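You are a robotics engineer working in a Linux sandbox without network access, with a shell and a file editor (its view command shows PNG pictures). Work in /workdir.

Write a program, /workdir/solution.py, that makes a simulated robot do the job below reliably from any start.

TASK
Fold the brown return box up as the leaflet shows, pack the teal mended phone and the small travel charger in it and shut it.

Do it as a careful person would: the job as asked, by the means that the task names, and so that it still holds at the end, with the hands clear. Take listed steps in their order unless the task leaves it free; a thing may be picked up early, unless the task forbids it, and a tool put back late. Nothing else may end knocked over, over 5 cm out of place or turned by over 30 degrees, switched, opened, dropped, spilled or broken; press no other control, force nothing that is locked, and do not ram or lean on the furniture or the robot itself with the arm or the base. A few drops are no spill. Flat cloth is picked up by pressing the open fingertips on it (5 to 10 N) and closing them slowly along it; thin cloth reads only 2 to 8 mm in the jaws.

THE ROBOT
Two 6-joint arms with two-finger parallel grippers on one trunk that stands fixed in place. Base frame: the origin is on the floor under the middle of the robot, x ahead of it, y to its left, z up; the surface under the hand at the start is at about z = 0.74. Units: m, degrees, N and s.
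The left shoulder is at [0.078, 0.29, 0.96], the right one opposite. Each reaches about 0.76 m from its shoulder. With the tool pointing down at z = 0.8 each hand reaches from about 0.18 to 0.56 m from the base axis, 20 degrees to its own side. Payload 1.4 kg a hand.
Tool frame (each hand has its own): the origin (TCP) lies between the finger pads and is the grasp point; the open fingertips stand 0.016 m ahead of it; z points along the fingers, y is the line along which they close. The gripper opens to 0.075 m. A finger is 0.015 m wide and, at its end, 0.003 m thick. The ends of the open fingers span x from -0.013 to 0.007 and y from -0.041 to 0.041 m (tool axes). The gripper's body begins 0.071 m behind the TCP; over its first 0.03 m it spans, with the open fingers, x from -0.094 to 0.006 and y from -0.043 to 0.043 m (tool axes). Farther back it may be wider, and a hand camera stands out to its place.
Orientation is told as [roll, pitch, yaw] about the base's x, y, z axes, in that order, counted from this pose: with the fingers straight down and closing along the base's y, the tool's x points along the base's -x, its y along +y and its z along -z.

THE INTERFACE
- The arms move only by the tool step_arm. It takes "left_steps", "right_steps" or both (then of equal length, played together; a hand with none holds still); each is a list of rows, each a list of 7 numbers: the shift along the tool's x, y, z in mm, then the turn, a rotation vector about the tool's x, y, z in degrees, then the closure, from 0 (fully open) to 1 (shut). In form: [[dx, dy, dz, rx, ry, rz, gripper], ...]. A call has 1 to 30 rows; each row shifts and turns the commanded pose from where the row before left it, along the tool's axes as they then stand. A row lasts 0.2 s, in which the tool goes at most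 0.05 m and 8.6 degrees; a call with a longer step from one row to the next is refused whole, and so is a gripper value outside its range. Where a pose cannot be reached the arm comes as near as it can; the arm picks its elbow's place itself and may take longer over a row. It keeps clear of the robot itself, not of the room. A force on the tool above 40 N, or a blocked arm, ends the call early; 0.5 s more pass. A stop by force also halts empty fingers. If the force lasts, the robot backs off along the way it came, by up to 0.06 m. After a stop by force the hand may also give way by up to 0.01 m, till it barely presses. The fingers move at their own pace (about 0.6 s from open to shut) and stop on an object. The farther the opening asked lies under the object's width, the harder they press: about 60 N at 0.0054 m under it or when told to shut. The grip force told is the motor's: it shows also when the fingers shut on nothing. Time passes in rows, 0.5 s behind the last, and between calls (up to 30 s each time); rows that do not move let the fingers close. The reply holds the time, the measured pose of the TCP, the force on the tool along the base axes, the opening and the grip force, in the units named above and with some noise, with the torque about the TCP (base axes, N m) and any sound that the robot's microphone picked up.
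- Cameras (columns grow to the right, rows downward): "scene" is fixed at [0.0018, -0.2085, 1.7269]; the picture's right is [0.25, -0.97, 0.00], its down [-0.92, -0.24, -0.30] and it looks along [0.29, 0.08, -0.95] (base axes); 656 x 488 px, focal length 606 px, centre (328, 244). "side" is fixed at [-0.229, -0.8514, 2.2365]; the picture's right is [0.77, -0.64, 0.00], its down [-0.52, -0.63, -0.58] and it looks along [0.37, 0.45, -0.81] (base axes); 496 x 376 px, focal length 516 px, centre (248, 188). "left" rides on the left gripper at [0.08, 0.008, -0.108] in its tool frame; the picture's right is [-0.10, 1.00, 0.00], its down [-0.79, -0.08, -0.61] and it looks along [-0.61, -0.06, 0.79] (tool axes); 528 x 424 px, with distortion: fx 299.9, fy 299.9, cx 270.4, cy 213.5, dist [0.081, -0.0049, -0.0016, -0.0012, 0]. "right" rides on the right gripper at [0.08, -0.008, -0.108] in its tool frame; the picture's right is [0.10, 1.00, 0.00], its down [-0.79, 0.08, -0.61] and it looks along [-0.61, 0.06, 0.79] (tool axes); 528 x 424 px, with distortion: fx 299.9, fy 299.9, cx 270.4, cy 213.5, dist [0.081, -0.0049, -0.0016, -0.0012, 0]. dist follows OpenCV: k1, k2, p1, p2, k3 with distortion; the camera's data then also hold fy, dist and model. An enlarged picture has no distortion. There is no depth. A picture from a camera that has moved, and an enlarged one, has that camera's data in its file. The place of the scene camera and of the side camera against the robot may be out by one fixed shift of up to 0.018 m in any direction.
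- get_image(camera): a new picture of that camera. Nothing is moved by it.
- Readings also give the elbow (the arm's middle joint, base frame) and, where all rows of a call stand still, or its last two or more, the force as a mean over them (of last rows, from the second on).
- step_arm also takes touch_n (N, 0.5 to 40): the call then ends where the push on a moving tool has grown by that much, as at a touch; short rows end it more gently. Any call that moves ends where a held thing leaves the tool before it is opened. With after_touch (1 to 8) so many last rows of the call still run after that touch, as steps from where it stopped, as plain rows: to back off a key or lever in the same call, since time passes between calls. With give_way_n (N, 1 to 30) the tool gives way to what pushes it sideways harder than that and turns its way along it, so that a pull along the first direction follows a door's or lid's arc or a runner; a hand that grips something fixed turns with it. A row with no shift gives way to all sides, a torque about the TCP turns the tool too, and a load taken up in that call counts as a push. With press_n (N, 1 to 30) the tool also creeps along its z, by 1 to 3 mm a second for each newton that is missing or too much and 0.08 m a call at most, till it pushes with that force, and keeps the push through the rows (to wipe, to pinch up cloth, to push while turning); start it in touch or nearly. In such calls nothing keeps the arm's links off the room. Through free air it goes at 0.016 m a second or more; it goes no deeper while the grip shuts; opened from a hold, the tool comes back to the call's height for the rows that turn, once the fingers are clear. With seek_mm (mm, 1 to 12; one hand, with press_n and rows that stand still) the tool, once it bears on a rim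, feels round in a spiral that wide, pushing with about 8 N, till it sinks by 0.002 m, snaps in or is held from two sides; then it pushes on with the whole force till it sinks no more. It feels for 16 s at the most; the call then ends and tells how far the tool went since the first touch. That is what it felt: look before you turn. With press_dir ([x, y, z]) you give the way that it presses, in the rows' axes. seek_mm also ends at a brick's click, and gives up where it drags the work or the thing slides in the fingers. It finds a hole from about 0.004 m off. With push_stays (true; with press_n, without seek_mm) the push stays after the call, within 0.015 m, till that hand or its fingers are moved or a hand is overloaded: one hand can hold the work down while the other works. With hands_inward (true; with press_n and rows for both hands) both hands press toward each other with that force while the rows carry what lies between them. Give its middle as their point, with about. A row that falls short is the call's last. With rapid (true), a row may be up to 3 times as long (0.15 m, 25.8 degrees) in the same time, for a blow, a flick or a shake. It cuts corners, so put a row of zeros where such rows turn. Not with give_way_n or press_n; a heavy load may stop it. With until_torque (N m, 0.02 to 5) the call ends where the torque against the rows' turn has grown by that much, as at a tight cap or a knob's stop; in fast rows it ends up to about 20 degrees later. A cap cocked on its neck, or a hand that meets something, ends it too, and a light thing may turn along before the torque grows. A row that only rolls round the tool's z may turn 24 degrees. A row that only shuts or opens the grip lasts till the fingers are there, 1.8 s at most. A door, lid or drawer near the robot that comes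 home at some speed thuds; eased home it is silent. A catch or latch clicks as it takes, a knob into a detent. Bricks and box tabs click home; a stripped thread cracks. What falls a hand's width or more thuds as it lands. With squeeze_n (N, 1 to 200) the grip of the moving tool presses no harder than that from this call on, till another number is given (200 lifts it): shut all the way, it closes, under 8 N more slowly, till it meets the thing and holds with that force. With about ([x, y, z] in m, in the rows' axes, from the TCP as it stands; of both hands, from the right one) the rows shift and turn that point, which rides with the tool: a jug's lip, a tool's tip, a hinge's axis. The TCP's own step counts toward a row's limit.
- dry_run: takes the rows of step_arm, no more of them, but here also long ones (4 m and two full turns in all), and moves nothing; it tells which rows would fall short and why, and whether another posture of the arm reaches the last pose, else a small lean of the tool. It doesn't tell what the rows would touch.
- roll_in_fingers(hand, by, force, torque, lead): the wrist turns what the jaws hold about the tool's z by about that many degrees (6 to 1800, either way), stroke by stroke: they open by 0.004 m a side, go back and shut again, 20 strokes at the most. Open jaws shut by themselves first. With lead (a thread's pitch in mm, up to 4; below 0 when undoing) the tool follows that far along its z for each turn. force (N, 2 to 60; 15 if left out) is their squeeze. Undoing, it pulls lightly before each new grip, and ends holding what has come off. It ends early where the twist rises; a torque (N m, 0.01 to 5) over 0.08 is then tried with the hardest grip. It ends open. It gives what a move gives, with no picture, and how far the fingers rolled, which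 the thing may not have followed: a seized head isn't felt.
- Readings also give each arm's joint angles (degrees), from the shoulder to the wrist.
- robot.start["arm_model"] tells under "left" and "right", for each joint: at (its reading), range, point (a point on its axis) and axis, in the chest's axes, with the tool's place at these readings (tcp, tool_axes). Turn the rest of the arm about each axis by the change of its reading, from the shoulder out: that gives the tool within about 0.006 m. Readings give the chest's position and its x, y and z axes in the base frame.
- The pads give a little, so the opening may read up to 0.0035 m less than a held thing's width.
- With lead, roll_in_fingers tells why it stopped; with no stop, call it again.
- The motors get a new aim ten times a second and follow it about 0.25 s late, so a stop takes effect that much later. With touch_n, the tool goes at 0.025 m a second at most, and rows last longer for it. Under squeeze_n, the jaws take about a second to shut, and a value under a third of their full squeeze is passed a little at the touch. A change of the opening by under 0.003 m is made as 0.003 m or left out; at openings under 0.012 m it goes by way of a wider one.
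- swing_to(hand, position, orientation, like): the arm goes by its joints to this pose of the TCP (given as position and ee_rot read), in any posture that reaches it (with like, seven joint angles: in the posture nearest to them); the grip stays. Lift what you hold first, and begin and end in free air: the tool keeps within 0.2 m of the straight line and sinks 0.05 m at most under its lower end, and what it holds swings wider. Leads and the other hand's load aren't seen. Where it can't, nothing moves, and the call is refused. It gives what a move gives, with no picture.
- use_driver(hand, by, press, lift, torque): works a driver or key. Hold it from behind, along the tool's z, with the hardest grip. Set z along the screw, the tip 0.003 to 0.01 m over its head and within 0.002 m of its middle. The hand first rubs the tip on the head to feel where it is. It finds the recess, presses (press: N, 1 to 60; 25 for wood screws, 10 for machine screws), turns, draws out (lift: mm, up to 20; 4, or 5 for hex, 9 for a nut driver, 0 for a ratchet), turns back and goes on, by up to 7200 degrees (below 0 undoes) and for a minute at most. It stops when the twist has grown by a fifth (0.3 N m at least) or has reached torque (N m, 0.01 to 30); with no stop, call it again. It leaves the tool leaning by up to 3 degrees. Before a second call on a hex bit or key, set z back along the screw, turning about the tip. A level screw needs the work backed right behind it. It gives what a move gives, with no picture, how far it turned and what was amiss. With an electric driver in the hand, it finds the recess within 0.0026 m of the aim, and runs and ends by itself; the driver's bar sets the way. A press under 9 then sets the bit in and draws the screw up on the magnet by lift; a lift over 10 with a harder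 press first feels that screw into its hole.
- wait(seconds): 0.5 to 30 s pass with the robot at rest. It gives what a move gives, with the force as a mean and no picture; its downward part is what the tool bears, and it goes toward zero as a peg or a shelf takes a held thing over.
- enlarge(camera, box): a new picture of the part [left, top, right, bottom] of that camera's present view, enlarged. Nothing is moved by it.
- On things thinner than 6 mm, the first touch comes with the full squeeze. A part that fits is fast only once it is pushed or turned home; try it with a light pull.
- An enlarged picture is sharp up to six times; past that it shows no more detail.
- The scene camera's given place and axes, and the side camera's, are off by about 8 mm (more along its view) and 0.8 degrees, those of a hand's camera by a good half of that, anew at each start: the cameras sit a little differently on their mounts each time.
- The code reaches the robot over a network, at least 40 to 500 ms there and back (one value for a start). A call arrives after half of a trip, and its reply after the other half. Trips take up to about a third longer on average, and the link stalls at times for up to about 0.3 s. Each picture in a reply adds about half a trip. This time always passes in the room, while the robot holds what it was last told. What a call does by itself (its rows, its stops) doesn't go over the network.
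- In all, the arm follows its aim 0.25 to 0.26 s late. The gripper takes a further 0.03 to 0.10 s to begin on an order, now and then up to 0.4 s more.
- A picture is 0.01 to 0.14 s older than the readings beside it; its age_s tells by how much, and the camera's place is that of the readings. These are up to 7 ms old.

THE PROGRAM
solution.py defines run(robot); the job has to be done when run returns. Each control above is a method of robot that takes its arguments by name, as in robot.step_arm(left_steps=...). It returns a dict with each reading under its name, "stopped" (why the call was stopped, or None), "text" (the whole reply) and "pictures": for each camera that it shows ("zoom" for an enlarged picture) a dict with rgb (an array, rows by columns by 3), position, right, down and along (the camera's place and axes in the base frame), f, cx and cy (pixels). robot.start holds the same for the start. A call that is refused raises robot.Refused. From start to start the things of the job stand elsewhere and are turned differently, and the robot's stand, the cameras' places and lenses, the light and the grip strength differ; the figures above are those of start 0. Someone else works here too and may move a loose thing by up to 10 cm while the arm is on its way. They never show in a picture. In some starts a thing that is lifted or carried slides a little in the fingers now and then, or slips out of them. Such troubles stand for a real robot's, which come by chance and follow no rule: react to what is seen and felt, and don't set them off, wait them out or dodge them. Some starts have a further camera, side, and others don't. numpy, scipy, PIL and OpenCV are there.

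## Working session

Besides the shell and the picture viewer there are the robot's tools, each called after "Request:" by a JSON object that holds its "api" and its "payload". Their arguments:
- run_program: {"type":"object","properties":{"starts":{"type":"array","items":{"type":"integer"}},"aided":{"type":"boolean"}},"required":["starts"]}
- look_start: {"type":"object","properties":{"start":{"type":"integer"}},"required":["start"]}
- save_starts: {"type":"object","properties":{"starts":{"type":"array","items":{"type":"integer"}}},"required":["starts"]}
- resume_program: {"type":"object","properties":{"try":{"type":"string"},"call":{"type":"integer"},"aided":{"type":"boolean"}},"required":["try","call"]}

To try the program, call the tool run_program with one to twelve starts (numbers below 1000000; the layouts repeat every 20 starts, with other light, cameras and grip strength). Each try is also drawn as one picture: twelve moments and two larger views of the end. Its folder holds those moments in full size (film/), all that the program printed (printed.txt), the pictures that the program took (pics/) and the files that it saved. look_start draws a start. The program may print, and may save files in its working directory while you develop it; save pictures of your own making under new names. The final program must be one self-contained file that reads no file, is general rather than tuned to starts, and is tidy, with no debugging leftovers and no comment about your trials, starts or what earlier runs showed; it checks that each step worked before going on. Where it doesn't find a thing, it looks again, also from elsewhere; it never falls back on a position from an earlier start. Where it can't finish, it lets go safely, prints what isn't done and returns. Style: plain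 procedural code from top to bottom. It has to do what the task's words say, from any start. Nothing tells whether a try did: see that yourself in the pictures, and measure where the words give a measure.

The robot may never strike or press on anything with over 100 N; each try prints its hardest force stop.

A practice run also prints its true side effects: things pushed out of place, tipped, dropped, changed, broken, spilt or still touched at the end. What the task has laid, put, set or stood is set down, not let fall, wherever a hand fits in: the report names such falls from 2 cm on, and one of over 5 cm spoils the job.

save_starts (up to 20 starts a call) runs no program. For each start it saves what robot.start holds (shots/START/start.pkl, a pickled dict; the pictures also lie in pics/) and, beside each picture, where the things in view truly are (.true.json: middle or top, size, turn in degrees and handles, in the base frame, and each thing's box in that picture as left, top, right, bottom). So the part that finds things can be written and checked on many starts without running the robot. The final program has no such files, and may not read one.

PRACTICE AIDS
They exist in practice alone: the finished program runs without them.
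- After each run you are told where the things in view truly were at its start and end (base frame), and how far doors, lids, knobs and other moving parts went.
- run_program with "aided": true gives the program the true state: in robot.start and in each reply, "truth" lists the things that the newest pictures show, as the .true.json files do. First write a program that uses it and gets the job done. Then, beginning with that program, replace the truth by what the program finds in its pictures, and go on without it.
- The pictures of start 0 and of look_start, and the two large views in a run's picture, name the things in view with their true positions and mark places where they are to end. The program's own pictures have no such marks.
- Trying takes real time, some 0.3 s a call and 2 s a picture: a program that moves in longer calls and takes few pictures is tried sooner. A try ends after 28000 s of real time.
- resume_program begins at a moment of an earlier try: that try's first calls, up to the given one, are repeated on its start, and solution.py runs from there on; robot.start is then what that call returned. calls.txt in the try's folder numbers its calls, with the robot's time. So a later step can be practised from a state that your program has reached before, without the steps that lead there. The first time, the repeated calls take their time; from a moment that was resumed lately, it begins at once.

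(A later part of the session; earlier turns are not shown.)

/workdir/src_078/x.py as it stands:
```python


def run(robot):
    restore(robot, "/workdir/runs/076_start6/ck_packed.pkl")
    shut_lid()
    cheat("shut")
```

```bash
cd /workdir; sed -n 140,400p src/b_see.py
```

```text
def steepest_fall(image, spots, normals, reach):
    """How far along each normal the image falls most steeply, and by how much."""
    steps = np.arange(-reach - 1, reach + 1.01, 0.5)
    profile = sample(image, spots[:, None] + steps[None, :, None] * normals[:, None])
    fall = profile[:, :-4] - profile[:, 4:]
    seen = np.isfinite(fall[:, fall.shape[1] // 2])
    fall = np.nan_to_num(fall)
    i, k = np.arange(len(fall)), np.clip(fall.argmax(1), 1, fall.shape[1] - 2)
    a, b, c = fall[i, k - 1], fall[i, k], fall[i, k + 1]
    return steps[2:-2][k] + 0.5 * np.clip(0.5 * (a - c) / np.minimum(a - 2 * b + c, -1e-6), -1, 1), b * seen


def from_above(picture, image, xs, ys, z):
    """The image as a map of the plane at height z: rows along x, columns along y."""
    x, y = np.meshgrid(xs, ys, indexing="ij")
    X = carry(inv(picture["pose"]), np.stack([x, y, np.full_like(x, z)], -1))
    spots = pixels(picture, X)
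    spots[X[..., 2] < 0.02] = -9
    return sample(image, spots)


def warmth(picture):
    rgb = cv2.GaussianBlur(picture["rgb"].astype(np.float32), (0, 0), 0.8)
    return (rgb[..., 0] - rgb[..., 2]) / (rgb[..., 0] + rgb[..., 2] + 10)


def search_blank(picture):
    """The best match of the blank's outline on the table, and how clearly it stands out."""
    cell, half = 0.005, 56
    xs, ys = np.arange(-0.1, 1.0, cell), np.arange(-0.5, 0.75, cell)
    image = warmth(picture)
    image[picture["hidden"]] = np.nan
    view = from_above(picture, image, xs, ys, BOARD_Z + CARD)
    known = np.isfinite(view).astype(np.float32)
    view = np.nan_to_num(view)
    best = (-1, None)
    for yaw in np.arange(0, 360, 5) * DEG:
        inside = np.zeros((2 * half + 1,) * 2, np.uint8)
        cv2.fillPoly(inside, [np.int32(((OUTLINE @ rz(yaw)[:2, :2].T)[:, ::-1] / cell + half) * 16)], 1, shift=4)
        around = cv2.dilate(inside, np.ones((9, 9), np.uint8)) - inside
        rim = inside - cv2.erode(inside, np.ones((9, 9), np.uint8))
        means = []
        for part in (rim, around):
            part = (part / part.sum()).astype(np.float32)
            share = cv2.matchTemplate(known, part, cv2.TM_CCORR)
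            means.append(cv2.matchTemplate(view, part, cv2.TM_CCORR) / np.maximum(share, 0.01))
        score = (means[0] - means[1]) * np.sqrt(np.clip(share, 0, 1)) * (share > 0.4)
        i, j = np.unravel_index(score.argmax(), score.shape)
        if score[i, j] > best[0]:
            best = (score[i, j], lying(xs[i + half], ys[j + half], yaw))
    return best


def aim_roughly(picture, image, pose, points, normals):
    """Turn the camera, and move it along its view, so that the blank's outline best parts the card from what lies around it."""
    turns = Rotation.from_rotvec(corners(range(-10, 11), range(-10, 11), range(-6, 7, 2)) * 1000 * DEG).as_matrix()
    best = (-np.inf, pose)
    for nearer in (0, 0.015, -0.015, 0.03, -0.03, 0.045):
        T = shifted(pose, -unit(pose[:3, 3]) * nearer)
        inner, outer = (carry(T, np.c_[points, 0 * points[:, 0]] + s * normals) @ turns.transpose(0, 2, 1) for s in (-0.004, 0.004))
        fall = sample(image, pixels(picture, inner)) - sample(image, pixels(picture, outer))
        scores = np.nansum(fall, 1) / (np.isfinite(fall).sum(1) + 40)
        if scores.max() > best[0]:
            best = (scores.max(), frame(turns[scores.argmax()]) @ T)
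    return best[1]


def fit_blank(picture, guess):
    """The flat blank's pose in the camera's axes, by its outline, with the weight that it deserves."""
    points, normals = edge_samples(OUTLINE, 0.003, 0.008)
    keep = (np.abs(np.abs(points[:, 0]) - 0.0835) > 0.0035) | (np.abs(points[:, 1]) > 0.11)
    points, normals = points[keep], np.c_[normals[keep], np.zeros(keep.sum())]
    image = brownness(picture)
    image[picture["hidden"]] = np.nan
    pose = inv(picture["pose"]) @ guess
    if "hand" in picture:
        pose = aim_roughly(picture, image, pose, points[::2], normals[::2])
    first = pose
    for reach in (24, 16, 16, 12, 8, 5, 3, 3) if "hand" in picture else (30, 20, 10, 5, 3, 3):
        facing = ((inv(pose)[:2, 3] - points) * normals[:, :2]).sum(1) > 0
        X = np.c_[points, np.where(facing, -CARD / 2, CARD / 2)]
        spots = pixels(picture, carry(pose, X))
        along = pixels(picture, carry(pose, X + np.cross(UP, normals) * 0.001)) - spots
        across = along[:, ::-1] * (1, -1) / np.maximum(np.linalg.norm(along, axis=1), 1e-9)[:, None]
        across *= np.sign((across * (pixels(picture, carry(pose, X + normals * 0.001)) - spots)).sum(1))[:, None]
        offset, fall = steepest_fall(image, spots, across, reach)
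        good = (fall > 8) & (carry(pose, X)[:, 2] > 0.02)
        if good.sum() < 40:
            return None
        X, across, found = X[good], across[good], (spots + offset[:, None] * across)[good]
        for _ in range(4):
            misses = [((pixels(picture, carry(pose @ nudge(x), X)) - found) * across).sum(1)
                      for x in np.vstack([np.zeros(6), np.eye(6) * 1e-5])]
            miss, J = misses[0], (np.array(misses[1:]) - misses[0]).T / 1e-5
            weight = 1 / (1 + (miss / max(0.5, reach / 6)) ** 2) ** (2 if reach < 8 else 1)
            H = J.T @ (J * weight[:, None])
            prior = np.diag([1e3, 1e3, 1e3, 1e3, 1e3, 1e2]) * reach ** 2
            moved = inv(first) @ pose
            pull = prior @ np.r_[moved[:3, 3], rotvec(moved[:3, :3])]
            pose = pose @ nudge(-np.linalg.solve(H + prior, J.T @ (weight * miss) + pull))
    close = np.abs(miss) < 1
    if close.sum() < 50 or close.mean() < 0.7:
        return None
    return pose, np.linalg.inv(H + np.eye(6))


def find_edge(picture, image, T, along, across, slopes, least):
    """The line along T's x at which the board gives way to the bright table on its +y side: a frame on it, or None."""
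    view = from_above({**picture, "pose": inv(T) @ picture["pose"]}, image, along, across, 0)
    dark = np.maximum(np.roll(view, 12, 1), np.roll(view, 30, 1)) < 0.25
    rise = np.clip(np.nan_to_num(np.roll(view, -3, 1) - np.roll(view, 3, 1)), 0, 0.4) * (dark & (np.roll(view, -8, 1) > 0.2))
    rows = np.arange(len(along))
    lines = np.vstack([np.arange(30, len(across) - 10)[:, None] + np.int32(np.round(slope * along * 1000)) for slope in slopes])
    lines = np.clip(lines, 8, len(across) - 9)
    scores = rise[rows, lines].sum(1)
    if scores.max() < least:
        return None
    columns = lines[scores.argmax()]
    near = rise[rows[:, None], columns[:, None] + np.arange(-7, 8)] ** 2
    good = near.max(1) > 0.4 * np.percentile(near.max(1)[near.max(1) > 0], 70)
    found = (across[columns] + near @ np.arange(-7, 8) / np.maximum(near.sum(1), 1e-9) / 1000)[good]
    dx, dy, x, y = cv2.fitLine(np.float32(np.c_[along[good], found] * 1000), cv2.DIST_WELSCH, 1.0, 0.01, 0.001).ravel()
    slope = np.clip(dy / dx, min(slopes), max(slopes))
    return T @ frame(rz(np.arctan(slope)), (0, (y - x * slope) / 1000, 0))


def find_board(picture):
    """A frame on the board's left edge at about x = 0.4, whose y points off the board, and the x at which the board begins.
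    A near edge that the robot hides is too near to matter."""
    image = np.log(cv2.GaussianBlur(picture["rgb"].astype(np.float32).sum(2), (0, 0), 0.7) + 10)
    blank = np.zeros(image.shape, np.uint8)
    cv2.fillPoly(blank, [np.int32(project(picture, carry(S["box"], np.c_[OUTLINE, 0 * OUTLINE[:, 0]])))], 1)
    image[picture["hidden"] | (cv2.dilate(blank, np.ones((11, 11), np.uint8)) > 0)] = np.nan
    image -= np.nanpercentile(from_above(picture, image, np.arange(0.38, 0.52, 0.004), np.arange(-0.25, 0.12, 0.004), BOARD_Z), 35)
    slopes, first = np.arange(-0.16, 0.16, 0.004), -0.15
    start = frame(p=(0.4, 0, BOARD_Z))
    near = find_edge(picture, image, start @ frame(rz(90 * DEG)), np.arange(-0.33, 0.15, 0.004), np.arange(-0.08, 0.26, 0.001), slopes, 14)
    if near is not None:
        start = start @ frame(rz(yaw_of(near) - 90 * DEG))
        slopes, first = np.arange(-2, 3) * 0.004, (inv(start) @ near)[0, 3]
    edge = find_edge(picture, image, start, np.arange(first, first + 0.55, 0.004), np.arange(0.07, 0.46, 0.001), slopes, 3)
    if edge is None:
        return None, None
    return edge @ frame(p=(0.4 - edge[0, 3], 0, 0)), edge[0, 3] + first


def find_apexes(picture):
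    """The corners of the two open fingertips, where they show against something bright."""
    image = cv2.GaussianBlur(picture["rgb"][..., 0].astype(np.float32), (0, 0), 0.7)
    found = []
    for s in (-1, 1):
        T = inv(S[picture["hand"]]["mount"])
        guess = pixels(picture, carry(T, np.array([APEX * (1, s, 1), APEX * (1, s, 1) + (0, s * 0.0044, -0.024)])))
        x, y = guess[0].astype(int)
        patch = image[y - 50:y + 60, x - 45:x + 45]
        low, high = np.percentile(patch, [4, 60])
        dark = (patch < (low + high) / 2).astype(np.uint8)
        count, labels = cv2.connectedComponents(cv2.morphologyEx(dark, cv2.MORPH_OPEN, np.ones((4, 4), np.uint8)))
        finger = labels == np.bincount(labels[-1], minlength=count + 1)[1:].argmax() + 1
        rows, columns = np.nonzero(finger)
        if high < 2 * low or not len(rows) or not 10 < rows.min() < 90 or finger[rows.min() + 6].sum() > 22:
            return None
        top = np.array([columns[rows <= rows.min() + 1].mean() + x - 45, rows.min() + y - 50.0])
        down = unit(guess[1] - guess[0])
        out = s * np.array([down[1], -down[0]])
        edge = top + np.arange(7, 26)[:, None] * down
        offset, fall = steepest_fall(-image, edge, np.tile(out, (len(edge), 1)), 6)
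        slope, side = np.polyfit(np.arange(7, 26), offset, 1)
        end, fall_end = steepest_fall(-image, top + (side - np.arange(2, 4.1))[:, None] * out, np.tile(-down, (3, 1)), 4)
        if min(fall.min(), fall_end.min()) < 0.2 * (high - low) or abs(slope) > 0.15:
            return None
        found.append(top + side * out - end.mean() * down)
    return np.array(found)


# ---------------------------------------------------------------- calibration

APEX = np.array([0.005, 0.0406, -0.0003])      # outer corner of an open fingertip on the camera's side
# Per arm: joint zeros, shift and tilt of its foot, shift and turn of its camera on the mount.
FIX_GUESS = np.r_[np.zeros(10), -1.0 * DEG, np.zeros(7)]
FIX_SPREAD = np.r_[np.array([1, 1, 1, 3, 3, 3]) * DEG, [0.005] * 3, np.array([0.2, 0.3, 0.05]) * DEG,
                   [0.006] * 3, [0.4 * DEG] * 3]
SCENE_SPREAD = np.r_[[0.012] * 3, [0.8 * DEG] * 3]
VIEW_NOISE = np.diag(np.r_[[0.0005] * 3, [0.1 * DEG] * 3] ** 2)


def use_view(picture):
    """Add a picture of the flat blank to what the calibration goes by."""
    fit = fit_blank(picture, S["box"])
    if fit is None:
        return False
    hand = picture.get("hand")
    view = dict(seen=fit[0], weight=np.linalg.cholesky(np.linalg.inv(fit[1] + VIEW_NOISE)).T, spell=len(S["spells"]) - 1)
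    if hand:
        S[hand]["views"].append(dict(view, q=picture["q"], side=picture["side"]))
        apexes = find_apexes(picture) if picture["width"] > 0.074 else None
        if apexes is not None:
            S[hand]["apexes"].append(apexes)
            S[hand]["lens"] = {k: picture[k] for k in ("f", "fy", "cx", "cy", "dist") if k in picture}
    else:
        S["scene_views"].append(dict(view, pose=camera_frame(picture)))
    return True


def calibrate():
    """Find the errors of both arms and of the cameras, and the blank's places, that explain all views best."""
    def unpack(x):
        fixes = {hand: FIX_GUESS + FIX_SPREAD * x[18 * i:18 * i + 18] for i, hand in enumerate(HANDS)}
        return fixes, SCENE_SPREAD * x[36:42], [lying(*p) for p in x[42:].reshape(-1, 3) * 0.01]

    def misfit(view, camera, box):
        D = inv(view["seen"]) @ inv(camera) @ box
        return view["weight"] @ np.r_[D[:3, 3], cv2.Rodrigues(D[:3, :3])[0].ravel()]

    def misfits(x):
        fixes, scene, boxes = unpack(x)
        out = [misfit(v, v["pose"] @ nudge(scene), boxes[v["spell"]]) for v in S["scene_views"]]
        for hand in HANDS:
            out += [misfit(v, hand_camera(hand, v["q"], v["side"], fixes[hand]), boxes[v["spell"]]) for v in S[hand]["views"]]
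            if S[hand]["apexes"]:
                X = carry(inv(S[hand]["mount"] @ nudge(fixes[hand][12:])), [APEX * (1, -1, 1), APEX])
                out.append((pixels(S[hand]["lens"], X) - np.median(S[hand]["apexes"], 0)).ravel() / 0.4)
        return np.concatenate(out + [x[:42]])

    start = np.r_[S["errors"], np.ravel([(*T[:2, 3], yaw_of(T)) for T in S["spells"]]) * 100]
    result = least_squares(misfits, start, loss="soft_l1", f_scale=2.0, xtol=1e-5, ftol=1e-4, max_nfev=25)
    fixes, S["scene_fix"], S["spells"] = unpack(result.x)
    S["errors"], S["box"] = result.x[:42], S["spells"][-1]
    S["scene"]["pose"] = camera_frame(S["scene"]) @ nudge(S["scene_fix"])
    for hand in HANDS:
        S[hand]["fix"] = fixes[hand]
        for view in S[hand]["views"]:
            view["miss"] = np.abs(misfit(view, hand_camera(hand, view["q"], view["side"]), S["spells"][view["spell"]])).max()
    return result.fun


def review(hand, pictures):
    """Fit a hand's pictures once more with what they have taught, and leave out those that contradict the rest."""
    calibrate()
    views = S[hand]["views"] = []
    for picture in pictures:
        use_view(dict(picture, pose=hand_camera(hand, picture["q"], picture["side"])))
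    calibrate()
    while views and max(view["miss"] for view in views) > 5:
        views.pop(np.argmax([view["miss"] for view in views]))
        calibrate()


def viewpoint(hand, target, R, distance):
    """The fingertips' pose from which the hand camera has the target just ahead of the fingers."""
    return frame(R, target - R @ (S[hand]["mount"][:3, 3] + distance * unit([-0.38, 0, 0.92])))


def park(hand):
    return frame(tool(-UP, [-1, 0, 0]), (0.22, 0.46 if hand == "left" else -0.46, 0.96))
```

```bash
cd /workdir; cat src/c_box.py src/c_fit.py
```

```text
# ---------------------------------------------------------------- the folding box

# Each panel's parent, the middle of its crease (mm) and the way in which it lies from there.
CREASES = {"front": ("base", (0, -61.6), (0, -1)), "top": ("front", (0, -100.7), (0, -1)), "inner": ("top", (0, -107.7), (0, -1)),
           "back": ("base", (0, 61.6), (0, 1)), "lid": ("back", (0, 100.5), (0, 1)), "flap": ("lid", (0, 213.6), (0, 1))}
SIDES = {"left": -1, "right": 1}
for side, s in SIDES.items():
    CREASES[side + " side"] = ("base", (s * 81.5, 0), (s, 0))
    CREASES[side + " front ear"] = (side + " side", (s * 101.9, -58.1), (0, -1))
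    CREASES[side + " back ear"] = (side + " side", (s * 101.9, 58.1), (0, 1))
    CREASES[side + " wing"] = ("lid", (s * 77, 160), (s, 0))


def other(side):
    return "left" if side == "right" else "right"


def flat_crease(name):
    _, middle, way = CREASES[name]
    return frame(rz(np.arctan2(way[1], way[0])), (middle[0] / 1000, middle[1] / 1000, 0))


def placed(name, box=None, angles=None):
    """The move that takes a panel from the flat blank's axes to where it is in the room."""
    box, angles = S["box"] if box is None else box, S["angles"] if angles is None else angles
    if name == "base":
        return box
    return crease(name, box, angles) @ frame(ry(-angles[name] * DEG)) @ inv(flat_crease(name))


def crease(name, box=None, angles=None):
    """A crease's frame: x where its panel would lie unfolded, y along it, z toward the inside of the box."""
    return placed(CREASES[name][0], box, angles) @ flat_crease(name)


def spot(u, v, z=0.0):
    return carry(S["box"], np.array([u, v, z]) / 1000)


def heading(v):
    return np.arctan2(v[1], v[0]) / DEG


# ---------------------------------------------------------------- seeing the box as it is folded

def mirrored(half):
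    return half + [(-u, v) for u, v in half[::-1]]


PANELS = {"base": mirrored([(81.5, -61.6), (81.5, 61.6)]), "front": mirrored([(83.3, -100.7), (83.3, -61.6)]),
          "top": mirrored([(79, -107.7), (79, -100.7)]), "inner": mirrored([(60.5, -148.3), (75.8, -145.3), (78.7, -107.7)]),
          "back": mirrored([(82, 61.6), (82, 100.5)]), "lid": mirrored([(78.3, 100.5), (78.3, 213.6)]),
          "flap": mirrored([(72.3, 213.6), (60.5, 245.3)])}
for side, s in SIDES.items():
    for part, shape in {"side": [(81.5, -59), (121, -59), (121, 59), (81.5, 59)],
                        "front ear": [(84.8, -109.3), (109.3, -109.3), (119, -89.5), (119, -58.1), (84.8, -58.1)],
                        "back ear": [(85, 58.1), (119, 58.1), (119, 85), (109, 105), (85, 105)],
                        "wing": [(77, 107), (88.3, 111.3), (99, 123), (108.4, 141), (108.4, 195.5), (77, 208.5)]}.items():
        PANELS[f"{side} {part}"] = [(s * u, v) for u, v in shape[::s]]
CORNERS = np.array([shape + shape[-1:] * (6 - len(shape)) for shape in PANELS.values()]) / 1000
SLABS = np.concatenate([np.pad(CORNERS, ((0, 0), (0, 0), (0, 1)), constant_values=z) for z in (-CARD / 2, CARD / 2)], 1)
OUTWARD = (np.roll(CORNERS, -1, 1) - CORNERS)[..., ::-1] * (1, -1)
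HINGES = {name: (flat_crease(name), inv(flat_crease(name))) for name in CREASES}


def ribbon_samples():
    """Points on the cut edges that show the card's flutes, with their normals and their panels' numbers."""
    samples = [(i, point, normal) for i, name in enumerate(PANELS) if " " in name
               for point, normal in zip(*edge_samples(np.array(PANELS[name]) / 1000, 0.003, 0.015)) if normal[0] * np.sign(point[0]) > 0.8]
    owners, points, normals = map(np.array, zip(*samples))
    return owners, np.c_[points, 0 * owners], np.c_[normals, 0 * owners]


RIBBON_PANELS, RIBBON_POINTS, RIBBON_NORMALS = ribbon_samples()


def panel_moves(state):
    moves = {"base": lying(state["x"] / 1000, state["y"] / 1000, state["yaw"] * DEG)}
    for name, (parent, _, _) in CREASES.items():
        moves[name] = moves[parent] @ HINGES[name][0] @ frame(ry(-state[name] * DEG)) @ HINGES[name][1]
    return np.array([moves[name] for name in PANELS])


def slab_corners(moves):
    return SLABS @ moves[:, :3, :3].transpose(0, 2, 1) + moves[:, None, :3, 3]


def silhouette(picture, moves):
    mask = np.zeros(picture["rgb"].shape[:2], np.uint8)
    for spots in np.int32(np.clip(project(picture, slab_corners(moves)), -4000, 4000) * 16):
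        cv2.fillConvexPoly(mask, cv2.convexHull(spots), 1, shift=4)
    return mask


def ribbons(picture, moves):
    """Where the cut edges fall in the picture, and how squarely each shows; 0 where a panel hides it."""
    R, eye = moves[:, :3, :3], picture["pose"][:3, 3]
    X = np.einsum("nij,nj->ni", R[RIBBON_PANELS], RIBBON_POINTS) + moves[RIBBON_PANELS, :3, 3]
    facing = np.einsum("nij,nj->ni", R[RIBBON_PANELS], RIBBON_NORMALS) @ unit(eye - X[0])
    start, end = (X - moves[:, None, :3, 3]) @ R, (eye - moves[:, None, :3, 3]) @ R
    share = start[..., 2:] / (start[..., 2:] - end[..., 2:])
    hits = (start + share * (end - start))[..., :2]
    inside = (hits @ OUTWARD.transpose(0, 2, 1) <= (CORNERS * OUTWARD).sum(2)[:, None]).all(2)
    covered = (inside & (share[..., 0] > 1e-4) & (share[..., 0] < 1)).any(0)
    return project(picture, X), np.clip(1.6 * facing - 0.4, 0, 1) * ~covered


def read_card(picture):
    """Add to a picture its grain (mm per pixel), and how much each pixel looks like card and like a cut edge."""
    grain = 1000 * norm(picture["pose"][:3, 3] - S["box"][:3, 3]) / picture["f"]
    warm = warmth(picture)
    grey = np.percentile(warm[~picture["hidden"]], 25)
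    brown = np.percentile(warm[~picture["hidden"]], 97)
    card = np.clip((warm - (grey + 0.6 * (brown - grey))) / (0.15 * (brown - grey)), -1, 1)
    body = np.zeros(card.shape, np.uint8)
    for shape in BODY if "hand" not in picture else ():
        cv2.fillConvexPoly(body, cv2.convexHull(np.int32(np.clip(project(picture, shape), -9000, 9000))), 1)
    card = np.where((body > 0) & (card < 0), 0.3 * card, card) * ~picture["hidden"]
    light = cv2.GaussianBlur(np.log(picture["rgb"][..., 0].astype(np.float32) + 8), (0, 0), 0.55 / grain)
    slope_x, slope_y = (cv2.Sobel(light, -1, *order, scale=1 / (8 * grain)) for order in ((1, 0), (0, 1)))
    a, b, c = (cv2.GaussianBlur(part, (0, 0), 1.3 / grain) for part in (slope_x ** 2, slope_x * slope_y, slope_y ** 2))
    flutes = np.sqrt(np.maximum((a + c) / 2 - np.hypot((a - c) / 2, b), 0))
    flutes *= cv2.dilate(np.uint8(card > 0), np.ones((int(6 / grain) | 1,) * 2, np.uint8))
    flutes = np.minimum(flutes / max(np.percentile(flutes[flutes > 0], 98.5), 0.04), 1.3)
    picture.update(grain=grain, card=np.float32(card), flutes=np.float32(flutes), unsure=picture["hidden"] | (body > 0))
    return picture


def agreement(pictures, state):
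    """How well the box in this state explains the pictures, in square millimetres."""
    moves, total = panel_moves(state), 0.0
    for picture in pictures:
        mask = silhouette(picture, moves)
        spots, facing = ribbons(picture, moves)
        total += cv2.mean(picture["card"], mask)[0] * cv2.countNonZero(mask) * picture["grain"] ** 2
        total += 24 * facing @ np.nan_to_num(sample(picture["flutes"], spots[None])[0] - 0.25)
    return total


def shift_roughly(picture, state, turns):
    """The best place for the box's silhouette anywhere in the picture, turned by one of these angles."""
    step = max(1, round(3 / picture["grain"]))
    card = cv2.blur(picture["card"], (step, step))[::step, ::step]
    size = [2 * n for n in card.shape]
    spectrum, best = np.fft.rfft2(card, size), (-np.inf,)
    for turn in turns:
        mask = silhouette(picture, panel_moves({**state, "yaw": state["yaw"] + turn}))[::step, ::step]
        scores = np.fft.irfft2(spectrum * np.fft.rfft2(mask, size).conj(), size)
        best = max(best, (scores.max(), turn, np.unravel_index(scores.argmax(), size)))
    shift = step * ((np.array(best[2]) + card.shape) % size - card.shape)[::-1]
    middle = np.array([state["x"], state["y"], 1000 * BOARD_Z + 15]) / 1000
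    slopes = project(picture, middle + np.eye(3)[:2] / 1000) - project(picture, middle)
    dx, dy = np.linalg.solve(slopes.T, shift)
    return {**state, "x": state["x"] + dx, "y": state["y"] + dy, "yaw": state["yaw"] + best[1]}


def fit_state(pictures, state, groups):
    """Search each group of creases through all their angles, and polish the pose and all angles in smaller and smaller steps."""
    expected = dict(state)
    searched = {name for group in groups for name in group}
    free = [name for name in CREASES if name in searched or state[name] > 15 and name not in S["caught"]]

    def merit(state):
        return agreement(pictures, state) - sum(min(abs(state[name] - expected[name]), 20) * (1.5 if name in searched else 3) for name in free)

    def polish(state, steps):
        best = merit(state)
        for step in steps:
            for name in ["x", "y", "yaw"] + free:
                for sense in (1, -1):
                    while True:
                        trial = {**state, name: state[name] + sense * step * {"x": 1, "y": 1, "yaw": 0.5}.get(name, 2)}
                        score = merit(trial)
                        if score <= best or name in CREASES and not 0 <= trial[name] < 125:
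                            break
                        state, best = trial, score
        return state

    state = polish(state, (2, 1))
    for group in groups:
        grid = itertools.product(range(0, 116, 3 * len(group) + len(group) // 3 * 5), repeat=len(group))
        state = max([state] + [{**state, **dict(zip(group, angles))} for angles in grid], key=merit)
    return polish(state, (2, 1, 1, 0.5, 0.5, 0.25))


def outline_match(picture, state):
    """The share of the box's outline that has card just inside and none just outside, and the share that is in view."""
    mask = silhouette(picture, panel_moves(state))
    inside, outside = (cv2.distanceTransform(m, cv2.DIST_L2, 3) * picture["grain"] for m in (mask, 1 - mask))
    rim, ring = (inside > 3) & (inside < 5.5), (outside > 3) & (outside < 5.5)
    seen = ~picture["unsure"]
    wrong = (rim & seen & (picture["card"] < 0)).sum() + (ring & seen & (picture["card"] > 0)).sum()
    return 1 - 2 * wrong / (((rim | ring) & seen).sum() + 1), ((rim | ring) & seen).sum() / ((rim | ring).sum() + 1)


def box_state():
    return {**S["angles"], "x": S["box"][0, 3] * 1000, "y": S["box"][1, 3] * 1000, "yaw": yaw_of(S["box"]) / DEG}
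```

```bash
cd /workdir && ls && cat mk.sh && wc -l src/*.py && cat src/x.py src/full.py
```

```text
__pycache__
mk.sh
pics
runs
shots
solution.py
src
src_078
src_108
src_122
src_139
src_147
src_154
src_158
src_163
src_164
start0
w
#!/bin/bash
cd /workdir/src; if [ $# = 0 ]; then set a_core.py b_see.py c_box.py c_fit.py d_move.py f_fold.py g_lid.py h_things.py dev.py e_cal.py i_run.py x.py; fi; cat "$@" > ../solution.py; python3 -m py_compile ../solution.py
   424 src/a_core.py
   395 src/b_see.py
    43 src/c_box.py
   156 src/c_fit.py
   268 src/d_move.py
   207 src/dev.py
    73 src/e_cal.py
   473 src/f_fold.py
    13 src/full.py
   154 src/g_lid.py
   183 src/h_things.py
   121 src/i_run.py
    12 src/x.py
    30 src/x_things.py
  2552 total


def run(robot):
    auto(robot)
    S["tofile"] = False
    S["peeks"] = ["let go"]
    S["mute"] = ["ear", "inner", "side", "front", "top"]
    S["watch"] = ["lid", "back wall"]
    S["trace"] = "left"
    shut_lid()
    S["peeks"] = ["end"]
    peek("end", "scene") if 0 else (look("scene"), tell("end"))


def run(robot):
    begin(Counted(robot))
    get_bearings()
    gauge()
    ckpt("cal")
    S["peeks"] = ["blocked", "snag", "press on", "rocked", "let go"]
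    S["mute"] = ["back ear", "inner"]
    S["tofile"] = True
    S["traces"] = {"left wing": "polar", "right wing": "polar", "lid": "left"}
    S["watch"] = ["back", "lid", "wing"]
    job()
```

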